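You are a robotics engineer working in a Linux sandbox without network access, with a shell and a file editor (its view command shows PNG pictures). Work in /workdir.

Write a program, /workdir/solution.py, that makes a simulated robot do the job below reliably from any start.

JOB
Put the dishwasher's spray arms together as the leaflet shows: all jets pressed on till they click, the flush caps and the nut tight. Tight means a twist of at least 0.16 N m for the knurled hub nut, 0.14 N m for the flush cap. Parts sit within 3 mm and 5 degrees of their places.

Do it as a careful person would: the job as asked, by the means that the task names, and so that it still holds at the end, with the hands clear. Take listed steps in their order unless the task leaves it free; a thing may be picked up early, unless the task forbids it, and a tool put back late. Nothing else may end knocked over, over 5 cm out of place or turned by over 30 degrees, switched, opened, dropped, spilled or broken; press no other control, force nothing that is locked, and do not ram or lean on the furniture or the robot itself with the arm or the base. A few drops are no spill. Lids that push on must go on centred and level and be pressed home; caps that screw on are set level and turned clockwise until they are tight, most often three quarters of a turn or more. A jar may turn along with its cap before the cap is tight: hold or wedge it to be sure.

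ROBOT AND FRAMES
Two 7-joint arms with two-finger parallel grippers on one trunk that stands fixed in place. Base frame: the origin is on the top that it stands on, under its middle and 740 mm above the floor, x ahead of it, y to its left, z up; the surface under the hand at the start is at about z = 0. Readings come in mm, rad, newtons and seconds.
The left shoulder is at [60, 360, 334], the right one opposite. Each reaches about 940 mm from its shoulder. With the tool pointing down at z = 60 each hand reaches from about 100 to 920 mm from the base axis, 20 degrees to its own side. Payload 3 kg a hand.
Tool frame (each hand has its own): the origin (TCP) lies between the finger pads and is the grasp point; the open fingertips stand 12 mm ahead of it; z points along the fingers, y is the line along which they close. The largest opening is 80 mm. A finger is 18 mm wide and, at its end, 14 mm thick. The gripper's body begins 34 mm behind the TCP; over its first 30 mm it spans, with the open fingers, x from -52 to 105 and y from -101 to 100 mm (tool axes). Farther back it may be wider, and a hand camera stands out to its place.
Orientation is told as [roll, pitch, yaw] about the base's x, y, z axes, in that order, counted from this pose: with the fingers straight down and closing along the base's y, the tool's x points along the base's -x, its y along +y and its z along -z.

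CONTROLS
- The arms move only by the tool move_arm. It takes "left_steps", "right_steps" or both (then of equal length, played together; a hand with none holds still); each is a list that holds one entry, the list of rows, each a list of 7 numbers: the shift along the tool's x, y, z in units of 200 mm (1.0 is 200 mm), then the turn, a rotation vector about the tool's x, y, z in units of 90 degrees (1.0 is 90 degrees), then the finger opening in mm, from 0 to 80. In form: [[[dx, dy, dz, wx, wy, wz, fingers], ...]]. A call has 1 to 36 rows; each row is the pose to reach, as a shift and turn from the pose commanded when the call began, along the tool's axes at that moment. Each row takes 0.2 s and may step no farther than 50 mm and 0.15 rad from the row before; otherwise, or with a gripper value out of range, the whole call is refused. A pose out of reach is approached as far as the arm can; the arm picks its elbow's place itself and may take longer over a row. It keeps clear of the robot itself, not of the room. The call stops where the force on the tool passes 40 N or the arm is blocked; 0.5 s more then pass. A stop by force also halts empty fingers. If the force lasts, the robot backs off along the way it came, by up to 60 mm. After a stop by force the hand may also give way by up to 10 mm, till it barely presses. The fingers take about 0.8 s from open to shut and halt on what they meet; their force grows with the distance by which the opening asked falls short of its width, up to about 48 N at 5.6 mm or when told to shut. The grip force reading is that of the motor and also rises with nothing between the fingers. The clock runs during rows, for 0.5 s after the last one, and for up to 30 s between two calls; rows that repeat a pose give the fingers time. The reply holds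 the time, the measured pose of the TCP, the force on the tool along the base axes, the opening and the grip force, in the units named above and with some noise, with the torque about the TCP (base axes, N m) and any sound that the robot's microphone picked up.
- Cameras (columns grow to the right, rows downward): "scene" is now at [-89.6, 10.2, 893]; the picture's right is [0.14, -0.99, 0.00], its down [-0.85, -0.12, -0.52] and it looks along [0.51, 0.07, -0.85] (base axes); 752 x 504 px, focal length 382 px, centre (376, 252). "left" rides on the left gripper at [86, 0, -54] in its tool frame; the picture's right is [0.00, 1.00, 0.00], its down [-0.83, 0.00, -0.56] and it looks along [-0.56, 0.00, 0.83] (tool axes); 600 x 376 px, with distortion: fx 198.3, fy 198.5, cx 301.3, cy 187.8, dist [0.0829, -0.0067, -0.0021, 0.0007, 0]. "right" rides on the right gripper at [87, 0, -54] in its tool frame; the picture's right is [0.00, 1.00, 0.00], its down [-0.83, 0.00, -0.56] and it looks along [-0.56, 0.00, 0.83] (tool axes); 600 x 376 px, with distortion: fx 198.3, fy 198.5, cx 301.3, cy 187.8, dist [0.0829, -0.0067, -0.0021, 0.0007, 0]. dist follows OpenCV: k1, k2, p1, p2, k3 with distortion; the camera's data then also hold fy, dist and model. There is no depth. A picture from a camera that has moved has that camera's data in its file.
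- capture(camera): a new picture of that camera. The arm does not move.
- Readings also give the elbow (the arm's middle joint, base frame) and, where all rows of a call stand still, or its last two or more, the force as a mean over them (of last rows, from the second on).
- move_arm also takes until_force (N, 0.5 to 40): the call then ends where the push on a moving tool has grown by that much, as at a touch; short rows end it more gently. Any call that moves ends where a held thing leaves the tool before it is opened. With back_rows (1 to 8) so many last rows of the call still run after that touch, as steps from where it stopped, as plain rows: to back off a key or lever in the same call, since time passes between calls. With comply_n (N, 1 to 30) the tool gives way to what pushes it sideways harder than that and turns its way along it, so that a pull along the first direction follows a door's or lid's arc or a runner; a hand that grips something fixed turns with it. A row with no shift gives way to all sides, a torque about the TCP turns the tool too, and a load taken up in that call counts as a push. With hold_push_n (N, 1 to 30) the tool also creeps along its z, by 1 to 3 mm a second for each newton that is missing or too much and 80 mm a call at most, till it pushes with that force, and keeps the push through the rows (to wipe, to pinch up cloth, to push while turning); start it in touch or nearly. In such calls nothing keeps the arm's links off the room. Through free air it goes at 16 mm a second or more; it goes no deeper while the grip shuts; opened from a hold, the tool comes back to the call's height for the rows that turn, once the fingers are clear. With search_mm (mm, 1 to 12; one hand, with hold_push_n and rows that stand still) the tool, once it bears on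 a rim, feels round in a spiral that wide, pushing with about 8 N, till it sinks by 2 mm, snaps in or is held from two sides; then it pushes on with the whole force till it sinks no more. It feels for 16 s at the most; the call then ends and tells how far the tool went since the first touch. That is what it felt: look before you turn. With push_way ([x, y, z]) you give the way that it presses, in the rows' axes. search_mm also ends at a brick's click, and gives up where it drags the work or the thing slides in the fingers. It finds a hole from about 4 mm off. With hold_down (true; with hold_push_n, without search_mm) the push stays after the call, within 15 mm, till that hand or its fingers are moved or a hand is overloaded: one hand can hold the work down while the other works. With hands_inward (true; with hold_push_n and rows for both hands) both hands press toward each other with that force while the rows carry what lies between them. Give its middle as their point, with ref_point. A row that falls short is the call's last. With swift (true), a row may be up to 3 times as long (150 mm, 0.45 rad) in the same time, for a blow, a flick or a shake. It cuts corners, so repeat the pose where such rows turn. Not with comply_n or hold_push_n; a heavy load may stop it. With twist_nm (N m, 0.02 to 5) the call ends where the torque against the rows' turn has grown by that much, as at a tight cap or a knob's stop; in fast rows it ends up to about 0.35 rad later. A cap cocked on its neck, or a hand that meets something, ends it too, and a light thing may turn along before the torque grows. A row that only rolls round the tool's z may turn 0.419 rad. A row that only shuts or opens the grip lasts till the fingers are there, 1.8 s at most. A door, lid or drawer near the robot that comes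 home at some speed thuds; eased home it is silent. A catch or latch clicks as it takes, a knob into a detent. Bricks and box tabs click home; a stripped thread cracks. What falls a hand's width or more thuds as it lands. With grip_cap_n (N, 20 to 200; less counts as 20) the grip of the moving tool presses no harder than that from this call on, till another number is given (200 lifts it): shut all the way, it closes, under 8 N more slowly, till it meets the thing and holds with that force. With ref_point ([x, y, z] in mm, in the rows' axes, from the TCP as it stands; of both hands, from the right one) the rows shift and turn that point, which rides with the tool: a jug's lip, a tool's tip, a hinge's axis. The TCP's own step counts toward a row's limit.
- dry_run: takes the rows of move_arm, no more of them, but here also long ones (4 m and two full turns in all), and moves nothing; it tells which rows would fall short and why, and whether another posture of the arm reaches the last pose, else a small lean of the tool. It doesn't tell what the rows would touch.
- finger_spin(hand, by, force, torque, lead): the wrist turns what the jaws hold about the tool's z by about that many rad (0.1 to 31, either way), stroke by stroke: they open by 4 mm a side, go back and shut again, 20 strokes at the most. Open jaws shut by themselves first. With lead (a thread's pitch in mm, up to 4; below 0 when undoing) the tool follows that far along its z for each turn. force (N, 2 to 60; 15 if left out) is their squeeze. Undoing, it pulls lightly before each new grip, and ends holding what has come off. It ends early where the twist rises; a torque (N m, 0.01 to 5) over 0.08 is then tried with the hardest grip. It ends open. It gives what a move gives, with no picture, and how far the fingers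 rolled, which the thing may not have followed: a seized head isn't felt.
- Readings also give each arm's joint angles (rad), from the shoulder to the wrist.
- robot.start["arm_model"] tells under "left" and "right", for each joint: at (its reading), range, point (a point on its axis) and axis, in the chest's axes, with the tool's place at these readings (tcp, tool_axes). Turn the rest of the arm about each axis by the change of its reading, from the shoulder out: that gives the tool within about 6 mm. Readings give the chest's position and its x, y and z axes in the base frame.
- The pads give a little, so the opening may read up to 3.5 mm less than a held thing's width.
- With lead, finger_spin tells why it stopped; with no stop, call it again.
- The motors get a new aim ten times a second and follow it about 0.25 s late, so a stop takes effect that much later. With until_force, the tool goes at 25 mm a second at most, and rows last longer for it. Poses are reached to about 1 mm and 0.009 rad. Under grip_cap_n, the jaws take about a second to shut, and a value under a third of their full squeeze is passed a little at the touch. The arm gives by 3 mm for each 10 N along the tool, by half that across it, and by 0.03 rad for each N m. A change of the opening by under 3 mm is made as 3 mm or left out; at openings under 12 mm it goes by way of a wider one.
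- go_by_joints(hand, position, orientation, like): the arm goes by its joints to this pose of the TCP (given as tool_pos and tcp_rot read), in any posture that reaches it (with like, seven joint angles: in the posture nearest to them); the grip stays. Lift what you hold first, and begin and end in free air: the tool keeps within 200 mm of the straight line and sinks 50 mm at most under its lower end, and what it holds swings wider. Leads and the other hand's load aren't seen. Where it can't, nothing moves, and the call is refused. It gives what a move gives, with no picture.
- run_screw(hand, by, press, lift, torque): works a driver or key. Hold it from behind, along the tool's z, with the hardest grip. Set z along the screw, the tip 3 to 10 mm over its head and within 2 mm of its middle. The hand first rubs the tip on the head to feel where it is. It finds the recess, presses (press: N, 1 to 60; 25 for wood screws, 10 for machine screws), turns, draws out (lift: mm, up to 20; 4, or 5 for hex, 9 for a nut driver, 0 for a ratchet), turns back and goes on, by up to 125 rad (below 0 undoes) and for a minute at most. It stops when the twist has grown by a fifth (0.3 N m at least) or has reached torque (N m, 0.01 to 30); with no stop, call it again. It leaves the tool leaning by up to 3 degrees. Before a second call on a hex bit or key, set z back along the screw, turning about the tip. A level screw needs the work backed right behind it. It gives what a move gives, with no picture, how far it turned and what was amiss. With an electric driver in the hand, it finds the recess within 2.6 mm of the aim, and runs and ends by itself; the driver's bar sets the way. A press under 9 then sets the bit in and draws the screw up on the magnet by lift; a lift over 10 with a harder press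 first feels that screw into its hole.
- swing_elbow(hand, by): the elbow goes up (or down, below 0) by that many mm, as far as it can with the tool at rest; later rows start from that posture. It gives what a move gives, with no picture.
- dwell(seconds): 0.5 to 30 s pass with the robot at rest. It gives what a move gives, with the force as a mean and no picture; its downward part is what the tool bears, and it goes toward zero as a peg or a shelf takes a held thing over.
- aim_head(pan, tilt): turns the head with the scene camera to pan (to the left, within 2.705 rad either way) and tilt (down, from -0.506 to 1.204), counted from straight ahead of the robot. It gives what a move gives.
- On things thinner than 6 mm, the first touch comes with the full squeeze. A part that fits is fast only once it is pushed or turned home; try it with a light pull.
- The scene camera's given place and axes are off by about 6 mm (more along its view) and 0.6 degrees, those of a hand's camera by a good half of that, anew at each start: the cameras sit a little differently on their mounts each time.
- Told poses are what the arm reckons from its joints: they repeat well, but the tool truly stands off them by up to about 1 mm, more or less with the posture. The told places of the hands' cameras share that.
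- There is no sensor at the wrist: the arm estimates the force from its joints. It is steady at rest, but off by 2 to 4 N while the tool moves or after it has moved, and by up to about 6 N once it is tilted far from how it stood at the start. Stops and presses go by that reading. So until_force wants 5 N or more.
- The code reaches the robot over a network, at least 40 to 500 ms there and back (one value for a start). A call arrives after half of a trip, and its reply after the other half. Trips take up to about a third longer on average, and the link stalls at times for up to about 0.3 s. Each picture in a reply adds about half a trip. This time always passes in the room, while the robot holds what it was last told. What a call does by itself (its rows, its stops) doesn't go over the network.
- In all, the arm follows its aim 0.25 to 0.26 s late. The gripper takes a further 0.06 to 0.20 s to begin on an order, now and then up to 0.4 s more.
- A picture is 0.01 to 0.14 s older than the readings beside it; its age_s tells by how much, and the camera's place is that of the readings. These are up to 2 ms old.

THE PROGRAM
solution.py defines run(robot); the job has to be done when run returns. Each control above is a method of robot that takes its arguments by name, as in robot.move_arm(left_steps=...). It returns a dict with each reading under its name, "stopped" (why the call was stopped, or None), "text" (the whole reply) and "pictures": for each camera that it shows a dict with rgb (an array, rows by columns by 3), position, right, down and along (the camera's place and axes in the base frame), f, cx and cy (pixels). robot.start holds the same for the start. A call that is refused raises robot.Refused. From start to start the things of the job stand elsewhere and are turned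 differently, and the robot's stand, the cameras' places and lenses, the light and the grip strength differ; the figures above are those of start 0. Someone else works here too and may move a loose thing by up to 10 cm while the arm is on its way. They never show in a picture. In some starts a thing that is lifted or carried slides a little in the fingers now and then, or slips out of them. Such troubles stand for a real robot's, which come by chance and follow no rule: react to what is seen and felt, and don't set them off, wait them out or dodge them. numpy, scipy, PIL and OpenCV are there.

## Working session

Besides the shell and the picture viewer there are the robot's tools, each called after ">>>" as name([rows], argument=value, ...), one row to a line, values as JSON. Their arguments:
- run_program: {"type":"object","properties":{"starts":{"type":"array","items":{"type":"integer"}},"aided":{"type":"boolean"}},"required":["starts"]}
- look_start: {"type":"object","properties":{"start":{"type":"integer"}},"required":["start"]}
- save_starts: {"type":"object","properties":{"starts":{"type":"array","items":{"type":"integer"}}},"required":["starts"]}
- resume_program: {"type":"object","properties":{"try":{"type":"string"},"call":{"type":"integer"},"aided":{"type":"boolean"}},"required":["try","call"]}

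Start 0 reads:
t: 0.0
left_tool_pos: [482.9, 425.4, 335.4]
left_tcp_rot: [0.0, 0.0, 0.0]
left_wrist_force: [0.0, 0.0, 0.0]
left_torque: [0.0, 0.0, 0.0]
left_gripper_width: 80.0
left_gripper_force: 0.2
left_joint angles: [-0.154, -0.363, 0.0, 2.445, 0.0, 1.059, -0.154]
left_elbow: [25.8, 355.0, 659.1]
right_tool_pos: [620.4, -52.4, 293.5]
right_tcp_rot: [0.0, 0.0, 0.0]
right_wrist_force: [0.0, 0.0, 0.0]
right_torque: [0.0, 0.0, 0.0]
right_gripper_width: 80.0
right_gripper_force: 0.1
right_joint angles: [0.438, 0.307, 0.072, 1.759, -0.024, 1.077, 0.518]
right_elbow: [214.9, -281.1, 610.1]
chest position: [0.1, -0.1, 334.0]
chest axes: [[1.0, 0.0, 0.0], [0.0, 1.0, 0.0], [0.0, 0.0, 1.0]]
head pan, tilt: [0.145, 1.026]
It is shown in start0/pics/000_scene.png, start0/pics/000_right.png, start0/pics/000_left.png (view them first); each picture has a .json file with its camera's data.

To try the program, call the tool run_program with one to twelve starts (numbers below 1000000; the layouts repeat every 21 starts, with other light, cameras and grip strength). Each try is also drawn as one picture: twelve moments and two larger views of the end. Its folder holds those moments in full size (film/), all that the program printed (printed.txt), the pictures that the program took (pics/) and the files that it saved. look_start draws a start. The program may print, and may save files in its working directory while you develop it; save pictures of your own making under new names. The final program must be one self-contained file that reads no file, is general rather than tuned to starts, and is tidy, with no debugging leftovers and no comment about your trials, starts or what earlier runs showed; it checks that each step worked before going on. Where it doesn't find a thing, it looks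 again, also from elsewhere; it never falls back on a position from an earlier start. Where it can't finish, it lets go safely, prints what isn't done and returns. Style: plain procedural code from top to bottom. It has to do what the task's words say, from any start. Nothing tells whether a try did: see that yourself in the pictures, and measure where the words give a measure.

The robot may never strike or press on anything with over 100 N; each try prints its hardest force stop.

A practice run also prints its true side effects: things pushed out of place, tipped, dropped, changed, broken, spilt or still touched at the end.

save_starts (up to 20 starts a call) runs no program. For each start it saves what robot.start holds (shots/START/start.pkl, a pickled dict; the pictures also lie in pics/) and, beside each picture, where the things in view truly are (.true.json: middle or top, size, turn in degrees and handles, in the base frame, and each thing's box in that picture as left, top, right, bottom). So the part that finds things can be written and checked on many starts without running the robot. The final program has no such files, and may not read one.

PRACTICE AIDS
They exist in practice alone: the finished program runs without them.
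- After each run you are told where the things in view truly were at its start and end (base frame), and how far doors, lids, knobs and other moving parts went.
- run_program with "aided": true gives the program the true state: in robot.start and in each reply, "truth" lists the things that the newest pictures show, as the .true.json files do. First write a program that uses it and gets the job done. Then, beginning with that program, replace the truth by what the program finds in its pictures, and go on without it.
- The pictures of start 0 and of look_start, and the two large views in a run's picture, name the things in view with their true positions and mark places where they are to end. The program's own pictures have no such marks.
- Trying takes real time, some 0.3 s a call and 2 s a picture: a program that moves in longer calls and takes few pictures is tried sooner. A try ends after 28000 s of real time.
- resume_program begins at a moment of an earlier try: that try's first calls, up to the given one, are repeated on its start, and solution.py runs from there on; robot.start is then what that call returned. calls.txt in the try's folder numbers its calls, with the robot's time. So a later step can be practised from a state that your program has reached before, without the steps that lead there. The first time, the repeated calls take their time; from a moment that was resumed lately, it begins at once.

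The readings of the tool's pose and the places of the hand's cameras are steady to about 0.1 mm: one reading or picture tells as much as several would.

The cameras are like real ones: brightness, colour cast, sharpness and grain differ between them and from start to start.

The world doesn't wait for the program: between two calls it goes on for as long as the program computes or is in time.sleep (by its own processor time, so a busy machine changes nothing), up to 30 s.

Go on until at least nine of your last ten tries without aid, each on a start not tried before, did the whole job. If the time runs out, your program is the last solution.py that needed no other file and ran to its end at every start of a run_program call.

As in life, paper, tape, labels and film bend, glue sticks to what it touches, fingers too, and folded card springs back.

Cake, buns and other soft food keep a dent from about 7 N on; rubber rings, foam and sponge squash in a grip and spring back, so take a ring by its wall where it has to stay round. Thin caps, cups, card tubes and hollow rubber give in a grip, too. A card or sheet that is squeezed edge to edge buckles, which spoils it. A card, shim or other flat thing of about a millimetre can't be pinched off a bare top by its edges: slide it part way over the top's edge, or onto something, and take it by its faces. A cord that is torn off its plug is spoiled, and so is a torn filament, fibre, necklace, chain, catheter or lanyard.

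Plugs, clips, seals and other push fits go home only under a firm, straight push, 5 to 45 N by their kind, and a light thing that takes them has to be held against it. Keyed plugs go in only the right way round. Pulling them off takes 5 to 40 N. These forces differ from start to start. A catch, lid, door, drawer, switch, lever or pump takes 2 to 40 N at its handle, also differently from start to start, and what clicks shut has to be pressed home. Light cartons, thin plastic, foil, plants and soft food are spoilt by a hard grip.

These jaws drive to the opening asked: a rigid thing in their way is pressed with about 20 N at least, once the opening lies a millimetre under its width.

```bash
cd /workdir; ls -laR . | head -50; nproc; free -g; python3 -c "import sys,cv2,scipy,numpy; print(sys.version, cv2.__version__, scipy.__version__, numpy.__version__)"
```

```text
.:
total 16
drwxr-xr-x  4 agent agent 4096 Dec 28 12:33 .
drwxr-xr-x 22 root  root  4096 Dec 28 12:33 ..
drwxr-xr-x  2 agent agent 4096 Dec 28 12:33 pics
drwxr-xr-x  3 agent agent 4096 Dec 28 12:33 start0

./pics:
total 8
drwxr-xr-x 2 agent agent 4096 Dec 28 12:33 .
drwxr-xr-x 4 agent agent 4096 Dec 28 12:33 ..

./start0:
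total 12
drwxr-xr-x 3 agent agent 4096 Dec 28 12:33 .
drwxr-xr-x 4 agent agent 4096 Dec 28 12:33 ..
drwxr-xr-x 2 agent agent 4096 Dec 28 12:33 pics

./start0/pics:
total 1128
drwxr-xr-x 2 agent agent   4096 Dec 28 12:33 .
drwxr-xr-x 3 agent agent   4096 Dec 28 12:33 ..
-rw-r--r-- 1 agent agent    273 Jan  1  1970 000_left.json
-rw-r--r-- 1 agent agent 298866 Jan  1  1970 000_left.png
-rw-r--r-- 1 agent agent    267 Jan  1  1970 000_right.json
-rw-r--r-- 1 agent agent 280793 Jan  1  1970 000_right.png
-rw-r--r-- 1 agent agent    193 Jan  1  1970 000_scene.json
-rw-r--r-- 1 agent agent 551792 Jan  1  1970 000_scene.png
2
               total        used        free      shared  buff/cache   available
Mem:               3           0           3           0           0           3
Swap:              0           0           0
3.13.15 (main, Aug  5 2026, 12:25:43) [GCC 15.3.0] 4.12.0 1.16.1 2.3.5
```

View /workdir/start0/pics/000_scene.png

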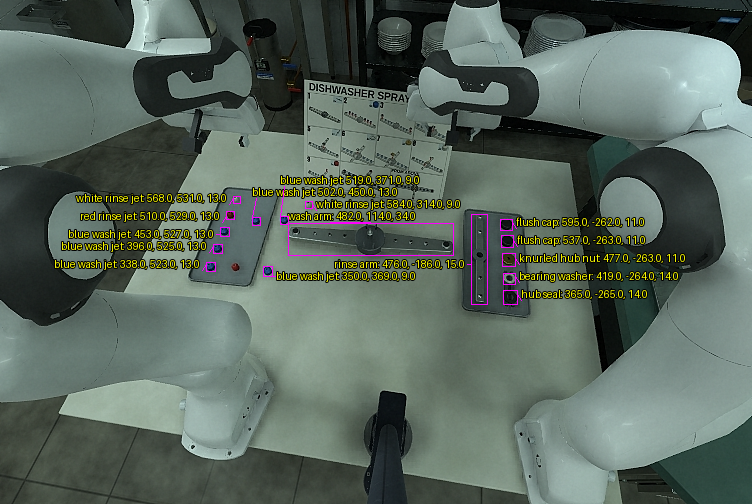

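View /workdir/start0/pics/000_right.png

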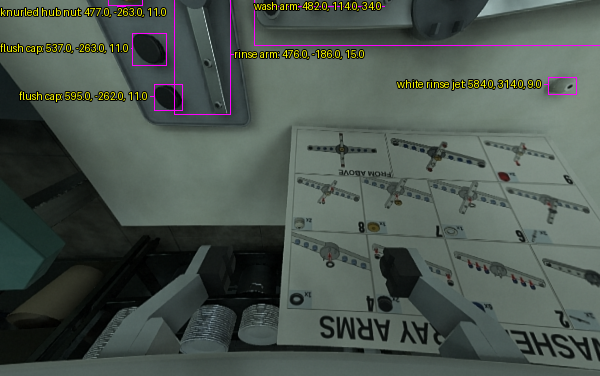

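View /workdir/start0/pics/000_left.png

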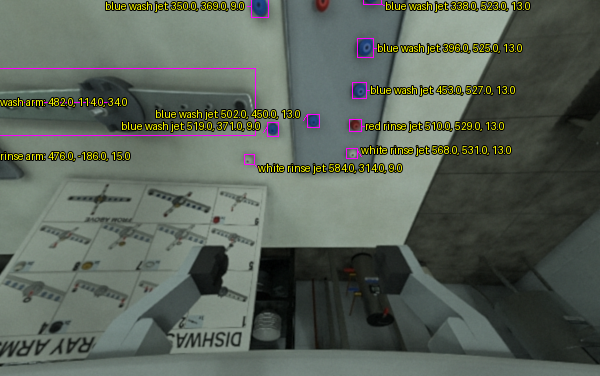

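>>> save_starts(starts=[0,1,2,3,4,5,6,7,8,9,10,11,12,13,14,15,16,17,18,19])

```text
shots/0: start.pkl, pics/000_scene.true.json, pics/000_right.true.json, pics/000_left.true.json
shots/1: start.pkl, pics/000_scene.true.json, pics/000_right.true.json, pics/000_left.true.json
shots/2: start.pkl, pics/000_scene.true.json, pics/000_right.true.json, pics/000_left.true.json
shots/3: start.pkl, pics/000_scene.true.json, pics/000_right.true.json, pics/000_left.true.json
shots/4: start.pkl, pics/000_scene.true.json, pics/000_right.true.json, pics/000_left.true.json
shots/5: start.pkl, pics/000_scene.true.json, pics/000_right.true.json, pics/000_left.true.json
shots/6: start.pkl, pics/000_scene.true.json, pics/000_right.true.json, pics/000_left.true.json
shots/7: start.pkl, pics/000_scene.true.json, pics/000_right.true.json, pics/000_left.true.json
shots/8: start.pkl, pics/000_scene.true.json, pics/000_right.true.json, pics/000_left.true.json
shots/9: start.pkl, pics/000_scene.true.json, pics/000_right.true.json, pics/000_left.true.json
shots/10: start.pkl, pics/000_scene.true.json, pics/000_right.true.json, pics/000_left.true.json
shots/11: start.pkl, pics/000_scene.true.json, pics/000_right.true.json, pics/000_left.true.json
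shots/12: start.pkl, pics/000_scene.true.json, pics/000_right.true.json, pics/000_left.true.json
shots/13: start.pkl, pics/000_scene.true.json, pics/000_right.true.json, pics/000_left.true.json
shots/14: start.pkl, pics/000_scene.true.json, pics/000_right.true.json, pics/000_left.true.json
shots/15: start.pkl, pics/000_scene.true.json, pics/000_right.true.json, pics/000_left.true.json
shots/16: start.pkl, pics/000_scene.true.json, pics/000_right.true.json, pics/000_left.true.json
shots/17: start.pkl, pics/000_scene.true.json, pics/000_right.true.json, pics/000_left.true.json
shots/18: start.pkl, pics/000_scene.true.json, pics/000_right.true.json, pics/000_left.true.json
shots/19: start.pkl, pics/000_scene.true.json, pics/000_right.true.json, pics/000_left.true.json
```

```bash
cd /workdir; cat start0/pics/*.json; ls -R shots | head -40
```

```text
{"position": [396.4, 424.6, 388.5], "right": [0.0013, 1.0, -0.0012], "down": [0.8274, -0.0004, 0.5617], "along": [0.5617, -0.0017, -0.8274], "f": 198.3, "cx": 301.3, "cy": 187.8, "fy": 198.5, "dist": [0.0829, -0.0067, -0.0021, 0.0007, 0], "model": "radial", "age_s": 0.107}{"position": [532.9, -52.2, 347.6], "right": [0.001, 1.0, -0.0013], "down": [0.8268, -0.0, 0.5625], "along": [0.5625, -0.0016, -0.8268], "f": 198.3, "cx": 301.3, "cy": 187.8, "fy": 198.5, "dist": [0.0829, -0.0067, -0.0021, 0.0007, 0], "model": "radial", "age_s": 0.1}{"position": [-89.6, 10.2, 893.0], "right": [0.1436, -0.9896, 0.0], "down": [-0.8461, -0.1228, -0.5187], "along": [0.5133, 0.0745, -0.855], "f": 381.8, "cx": 376.0, "cy": 252.0, "age_s": 0.076}shots:
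0
1
10
11
12
13
14
15
16
17
18
19
2
3
4
5
6
7
8
9

shots/0:
pics
start.pkl

shots/0/pics:
000_left.json
000_left.png
000_left.true.json
000_right.json
000_right.png
000_right.true.json
000_scene.json
000_scene.png
000_scene.true.json

shots/1:
pics
start.pkl
```

```bash
cd /workdir; cat shots/0/pics/000_scene.true.json; echo; python3 -c "
import pickle
s=pickle.load(open('shots/0/start.pkl','rb'))
for k,v in s.items():
    if k=='pictures':
        for c,p in v.items(): print(c,{a:(b.shape if a=='rgb' else b) for a,b in p.items()})
    else: print(k,v)
"
```

```text
{"time_s": 0.0, "things": [{"name": "wash arm", "centre": [482.0, 114.0, 34.0], "size": [456.0, 84.0, 68.0], "yaw": -88.0, "tilt": 0, "foot_top_z": [0.0, 68.0], "box": [288, 223, 453, 255]}, {"name": "hub seal", "centre": [365.0, -265.0, 14.0], "size": [35.0, 35.0, 4.0], "yaw": -89.0, "tilt": 0, "foot_top_z": [12.0, 16.0], "box": [503, 290, 517, 304]}, {"name": "rinse arm", "centre": [476.0, -186.0, 15.0], "size": [40.0, 276.0, 23.0], "yaw": -89.0, "tilt": 0, "foot_top_z": [4.0, 27.0], "box": [471, 214, 487, 304]}, {"name": "bearing washer", "centre": [419.0, -264.0, 14.0], "size": [30.0, 30.0, 4.0], "yaw": -89.0, "tilt": 0, "foot_top_z": [12.0, 16.0], "box": [503, 273, 515, 284]}, {"name": "knurled hub nut", "centre": [477.0, -263.0, 11.0], "size": [34.0, 34.0, 14.0], "yaw": -89.0, "tilt": 0, "foot_top_z": [4.0, 18.0], "box": [502, 253, 515, 266]}, {"name": "blue wash jet", "centre": [338.0, 523.0, 13.0], "size": [21.0, 21.0, 17.0], "yaw": -88.0, "tilt": 0, "foot_top_z": [4.0, 21.0], "box": [206, 262, 215, 271]}, {"name": "blue wash jet", "centre": [350.0, 369.0, 9.0], "size": [21.0, 21.0, 17.0], "yaw": 54.0, "tilt": 0, "foot_top_z": [0.0, 17.0], "box": [263, 266, 272, 276]}, {"name": "blue wash jet", "centre":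 [396.0, 525.0, 13.0], "size": [21.0, 21.0, 17.0], "yaw": -88.0, "tilt": 0, "foot_top_z": [4.0, 21.0], "box": [213, 244, 222, 253]}, {"name": "blue wash jet", "centre": [502.0, 450.0, 13.0], "size": [21.0, 21.0, 17.0], "yaw": 107.0, "tilt": 0, "foot_top_z": [4.0, 21.0], "box": [252, 217, 260, 225]}, {"name": "blue wash jet", "centre": [453.0, 527.0, 13.0], "size": [21.0, 21.0, 17.0], "yaw": -88.0, "tilt": 0, "foot_top_z": [4.0, 21.0], "box": [220, 227, 229, 236]}, {"name": "blue wash jet", "centre": [519.0, 371.0, 9.0], "size": [21.0, 21.0, 17.0], "yaw": -4.0, "tilt": 0, "foot_top_z": [0.0, 17.0], "box": [280, 216, 288, 224]}, {"name": "flush cap", "centre": [537.0, -263.0, 11.0], "size": [32.0, 32.0, 14.0], "yaw": -89.0, "tilt": 0, "foot_top_z": [4.0, 18.0], "box": [501, 235, 513, 247]}, {"name": "flush cap", "centre": [595.0, -262.0, 11.0], "size": [32.0, 32.0, 14.0], "yaw": -89.0, "tilt": 0, "foot_top_z": [4.0, 18.0], "box": [500, 219, 512, 230]}, {"name": "red rinse jet", "centre": [510.0, 529.0, 13.0], "size": [18.0, 18.0, 17.0], "yaw": -88.0, "tilt": 0, "foot_top_z": [4.0, 21.0], "box": [226, 211, 234, 219]}, {"name": "white rinse jet", "centre": [584.0, 314.0, 9.0], "size": [18.0, 18.0, 17.0], "yaw": 49.0, "tilt": 0, "foot_top_z": [0.0, 17.0], "box": [305, 201, 312, 208]}, {"name": "white rinse jet", "centre": [568.0, 531.0, 13.0], "size": [18.0, 18.0, 17.0], "yaw": -88.0, "tilt": 0, "foot_top_z": [4.0, 21.0], "box": [233, 196, 240, 203]}]}
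stopped None
text t: 0.0
left_tool_pos: [482.9, 425.4, 335.4]
left_tcp_rot: [0.0, 0.0, 0.0]
left_wrist_force: [0.0, 0.0, 0.0]
left_torque: [0.0, 0.0, 0.0]
left_gripper_width: 80.0
left_gripper_force: 0.2
left_joint angles: [-0.154, -0.363, 0.0, 2.445, 0.0, 1.059, -0.154]
left_elbow: [25.8, 355.0, 659.1]
right_tool_pos: [620.4, -52.4, 293.5]
right_tcp_rot: [0.0, 0.0, 0.0]
right_wrist_force: [0.0, 0.0, 0.0]
right_torque: [0.0, 0.0, 0.0]
right_gripper_width: 80.0
right_gripper_force: 0.1
right_joint angles: [0.438, 0.307, 0.072, 1.759, -0.024, 1.077, 0.518]
right_elbow: [214.9, -281.1, 610.1]
chest position: [0.1, -0.1, 334.0]
chest axes: [[1.0, 0.0, 0.0], [0.0, 1.0, 0.0], [0.0, 0.0, 1.0]]
head pan, tilt: [0.145, 1.026]
t 0.0
left_tool_pos [482.9, 425.4, 335.4]
left_tcp_rot [0.0, 0.0, 0.0]
left_wrist_force [0.0, 0.0, 0.0]
left_torque [0.0, 0.0, 0.0]
left_gripper_width 80.0
left_gripper_force 0.2
left_joint angles [-0.154, -0.363, 0.0, 2.445, 0.0, 1.059, -0.154]
left_elbow [25.8, 355.0, 659.1]
right_tool_pos [620.4, -52.4, 293.5]
right_tcp_rot [0.0, 0.0, 0.0]
right_wrist_force [0.0, 0.0, 0.0]
right_torque [0.0, 0.0, 0.0]
right_gripper_width 80.0
right_gripper_force 0.1
right_joint angles [0.438, 0.307, 0.072, 1.759, -0.024, 1.077, 0.518]
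right_elbow [214.9, -281.1, 610.1]
chest position [0.1, -0.1, 334.0]
chest axes [[1.0, 0.0, 0.0], [0.0, 1.0, 0.0], [0.0, 0.0, 1.0]]
head pan, tilt [0.145, 1.026]
scene {'position': array([-89.6,  10.2, 893. ]), 'right': array([ 0.1436, -0.9896,  0.    ]), 'down': array([-0.8461, -0.1228, -0.5187]), 'along': array([ 0.5133,  0.0745, -0.855 ]), 'f': 381.8, 'cx': 376.0, 'cy': 252.0, 'age_s': 0.076, 'rgb': (504, 752, 3)}
right {'position': array([532.9, -52.2, 347.6]), 'right': array([ 0.001 ,  1.    , -0.0013]), 'down': array([ 0.8268, -0.    ,  0.5625]), 'along': array([ 0.5625, -0.0016, -0.8268]), 'f': 198.3, 'cx': 301.3, 'cy': 187.8, 'fy': 198.5, 'dist': array([ 0.0829, -0.0067, -0.0021,  0.0007,  0.    ]), 'model': 'radial', 'age_s': 0.1, 'rgb': (376, 600, 3)}
left {'position': array([396.4, 424.6, 388.5]), 'right': array([ 0.0013,  1.    , -0.0012]), 'down': array([ 8.274e-01, -4.000e-04,  5.617e-01]), 'along': array([ 0.5617, -0.0017, -0.8274]), 'f': 198.3, 'cx': 301.3, 'cy': 187.8, 'fy': 198.5, 'dist': array([ 0.0829, -0.0067, -0.0021,  0.0007,  0.    ]), 'model': 'radial', 'age_s': 0.107, 'rgb': (376, 600, 3)}
arm_model {'left': {'at': [-0.15376, -0.36233, 0.00017, 2.44503, 0.00052, 1.05976, -0.15429], 'range': [[-2.86234, 2.86234], [-1.72788, 1.72788], [-2.86234, 2.86234], [0.10472, 3.03687], [-2.86234, 2.86234], [-0.57596, 3.12414], [-3.64774, 2.07694]], 'point': [[60.0, 360.0, 0.0], [60.0, 360.0, 0.0], [-50.7, 342.9, 295.5], [25.6, 354.6, 324.8], [396.3, 412.0, 208.6], [396.3, 412.0, 208.6], [483.2, 425.4, 101.5]], 'axis': [[0.0, 0.0, -1.0], [-0.1531, 0.9882, 0.0], [0.3503, 0.0543, -0.9351], [-0.1528, 0.9883, 0.0001], [-0.8616, -0.1333, 0.4898], [-0.1531, 0.9882, -0.0003], [0.0008, 0.0005, 1.0]], 'slides': [False, False, False, False, False, False, False], 'tcp':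 [483.1, 425.4, 1.5], 'tool_axes': [[-1.0, 0.0006, 0.0008], [0.0006, 1.0, -0.0005], [-0.0008, -0.0005, -1.0]]}, 'right': {'at': [0.43878, 0.30735, 0.07069, 1.75894, -0.02461, 1.07617, 0.51819], 'range': [[-2.86234, 2.86234], [-1.72788, 1.72788], [-2.86234, 2.86234], [0.10472, 3.03687], [-2.86234, 2.86234], [-0.57596, 3.12414], [-3.64774, 2.07694]], 'point': [[60.0, -360.0, 0.0], [60.0, -360.0, 0.0], [146.6, -319.4, 301.2], [215.1, -280.8, 276.3], [543.8, -95.9, 166.6], [543.8, -95.9, 166.6], [620.3, -52.3, 59.6]], 'axis': [[0.0, 0.0, 1.0], [-0.4249, 0.9053, 0.0], [0.2739, 0.1286, 0.9531], [-0.4848, 0.8744, 0.0214], [0.7648, 0.4356, -0.4748], [-0.495, 0.8689, -0.0003], [0.0001, -0.0002, -1.0]], 'slides': [False, False, False, False, False, False, False], 'tcp': [620.3, -52.4, -40.4], 'tool_axes': [[-1.0, 0.0003, -0.0001], [0.0003, 1.0, -0.0002], [0.0001, -0.0002, -1.0]]}}
```

```bash
cd /workdir; mkdir -p v; python3 -c "
import cv2,numpy as np
for g in range(4):
    ims=[cv2.imread(f'shots/{i}/pics/000_scene.png') for i in range(g*6,min(20,g*6+6))]
    print([i.shape for i in ims])
    ims=[cv2.resize(i,(752,504)) for i in ims]
    while len(ims)<6: ims.append(ims[0]*0)
    cv2.imwrite(f'v/m{g}.png',np.vstack([np.hstack(ims[k:k+2]) for k in (0,2,4)]))
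"
```

```text
[(504, 752, 3), (504, 752, 3), (504, 752, 3), (504, 752, 3), (504, 752, 3), (504, 752, 3)]
[(504, 752, 3), (504, 752, 3), (504, 752, 3), (504, 752, 3), (504, 752, 3), (504, 752, 3)]
[(504, 752, 3), (504, 752, 3), (504, 752, 3), (504, 752, 3), (504, 752, 3), (504, 752, 3)]
[(504, 752, 3), (504, 752, 3)]
```

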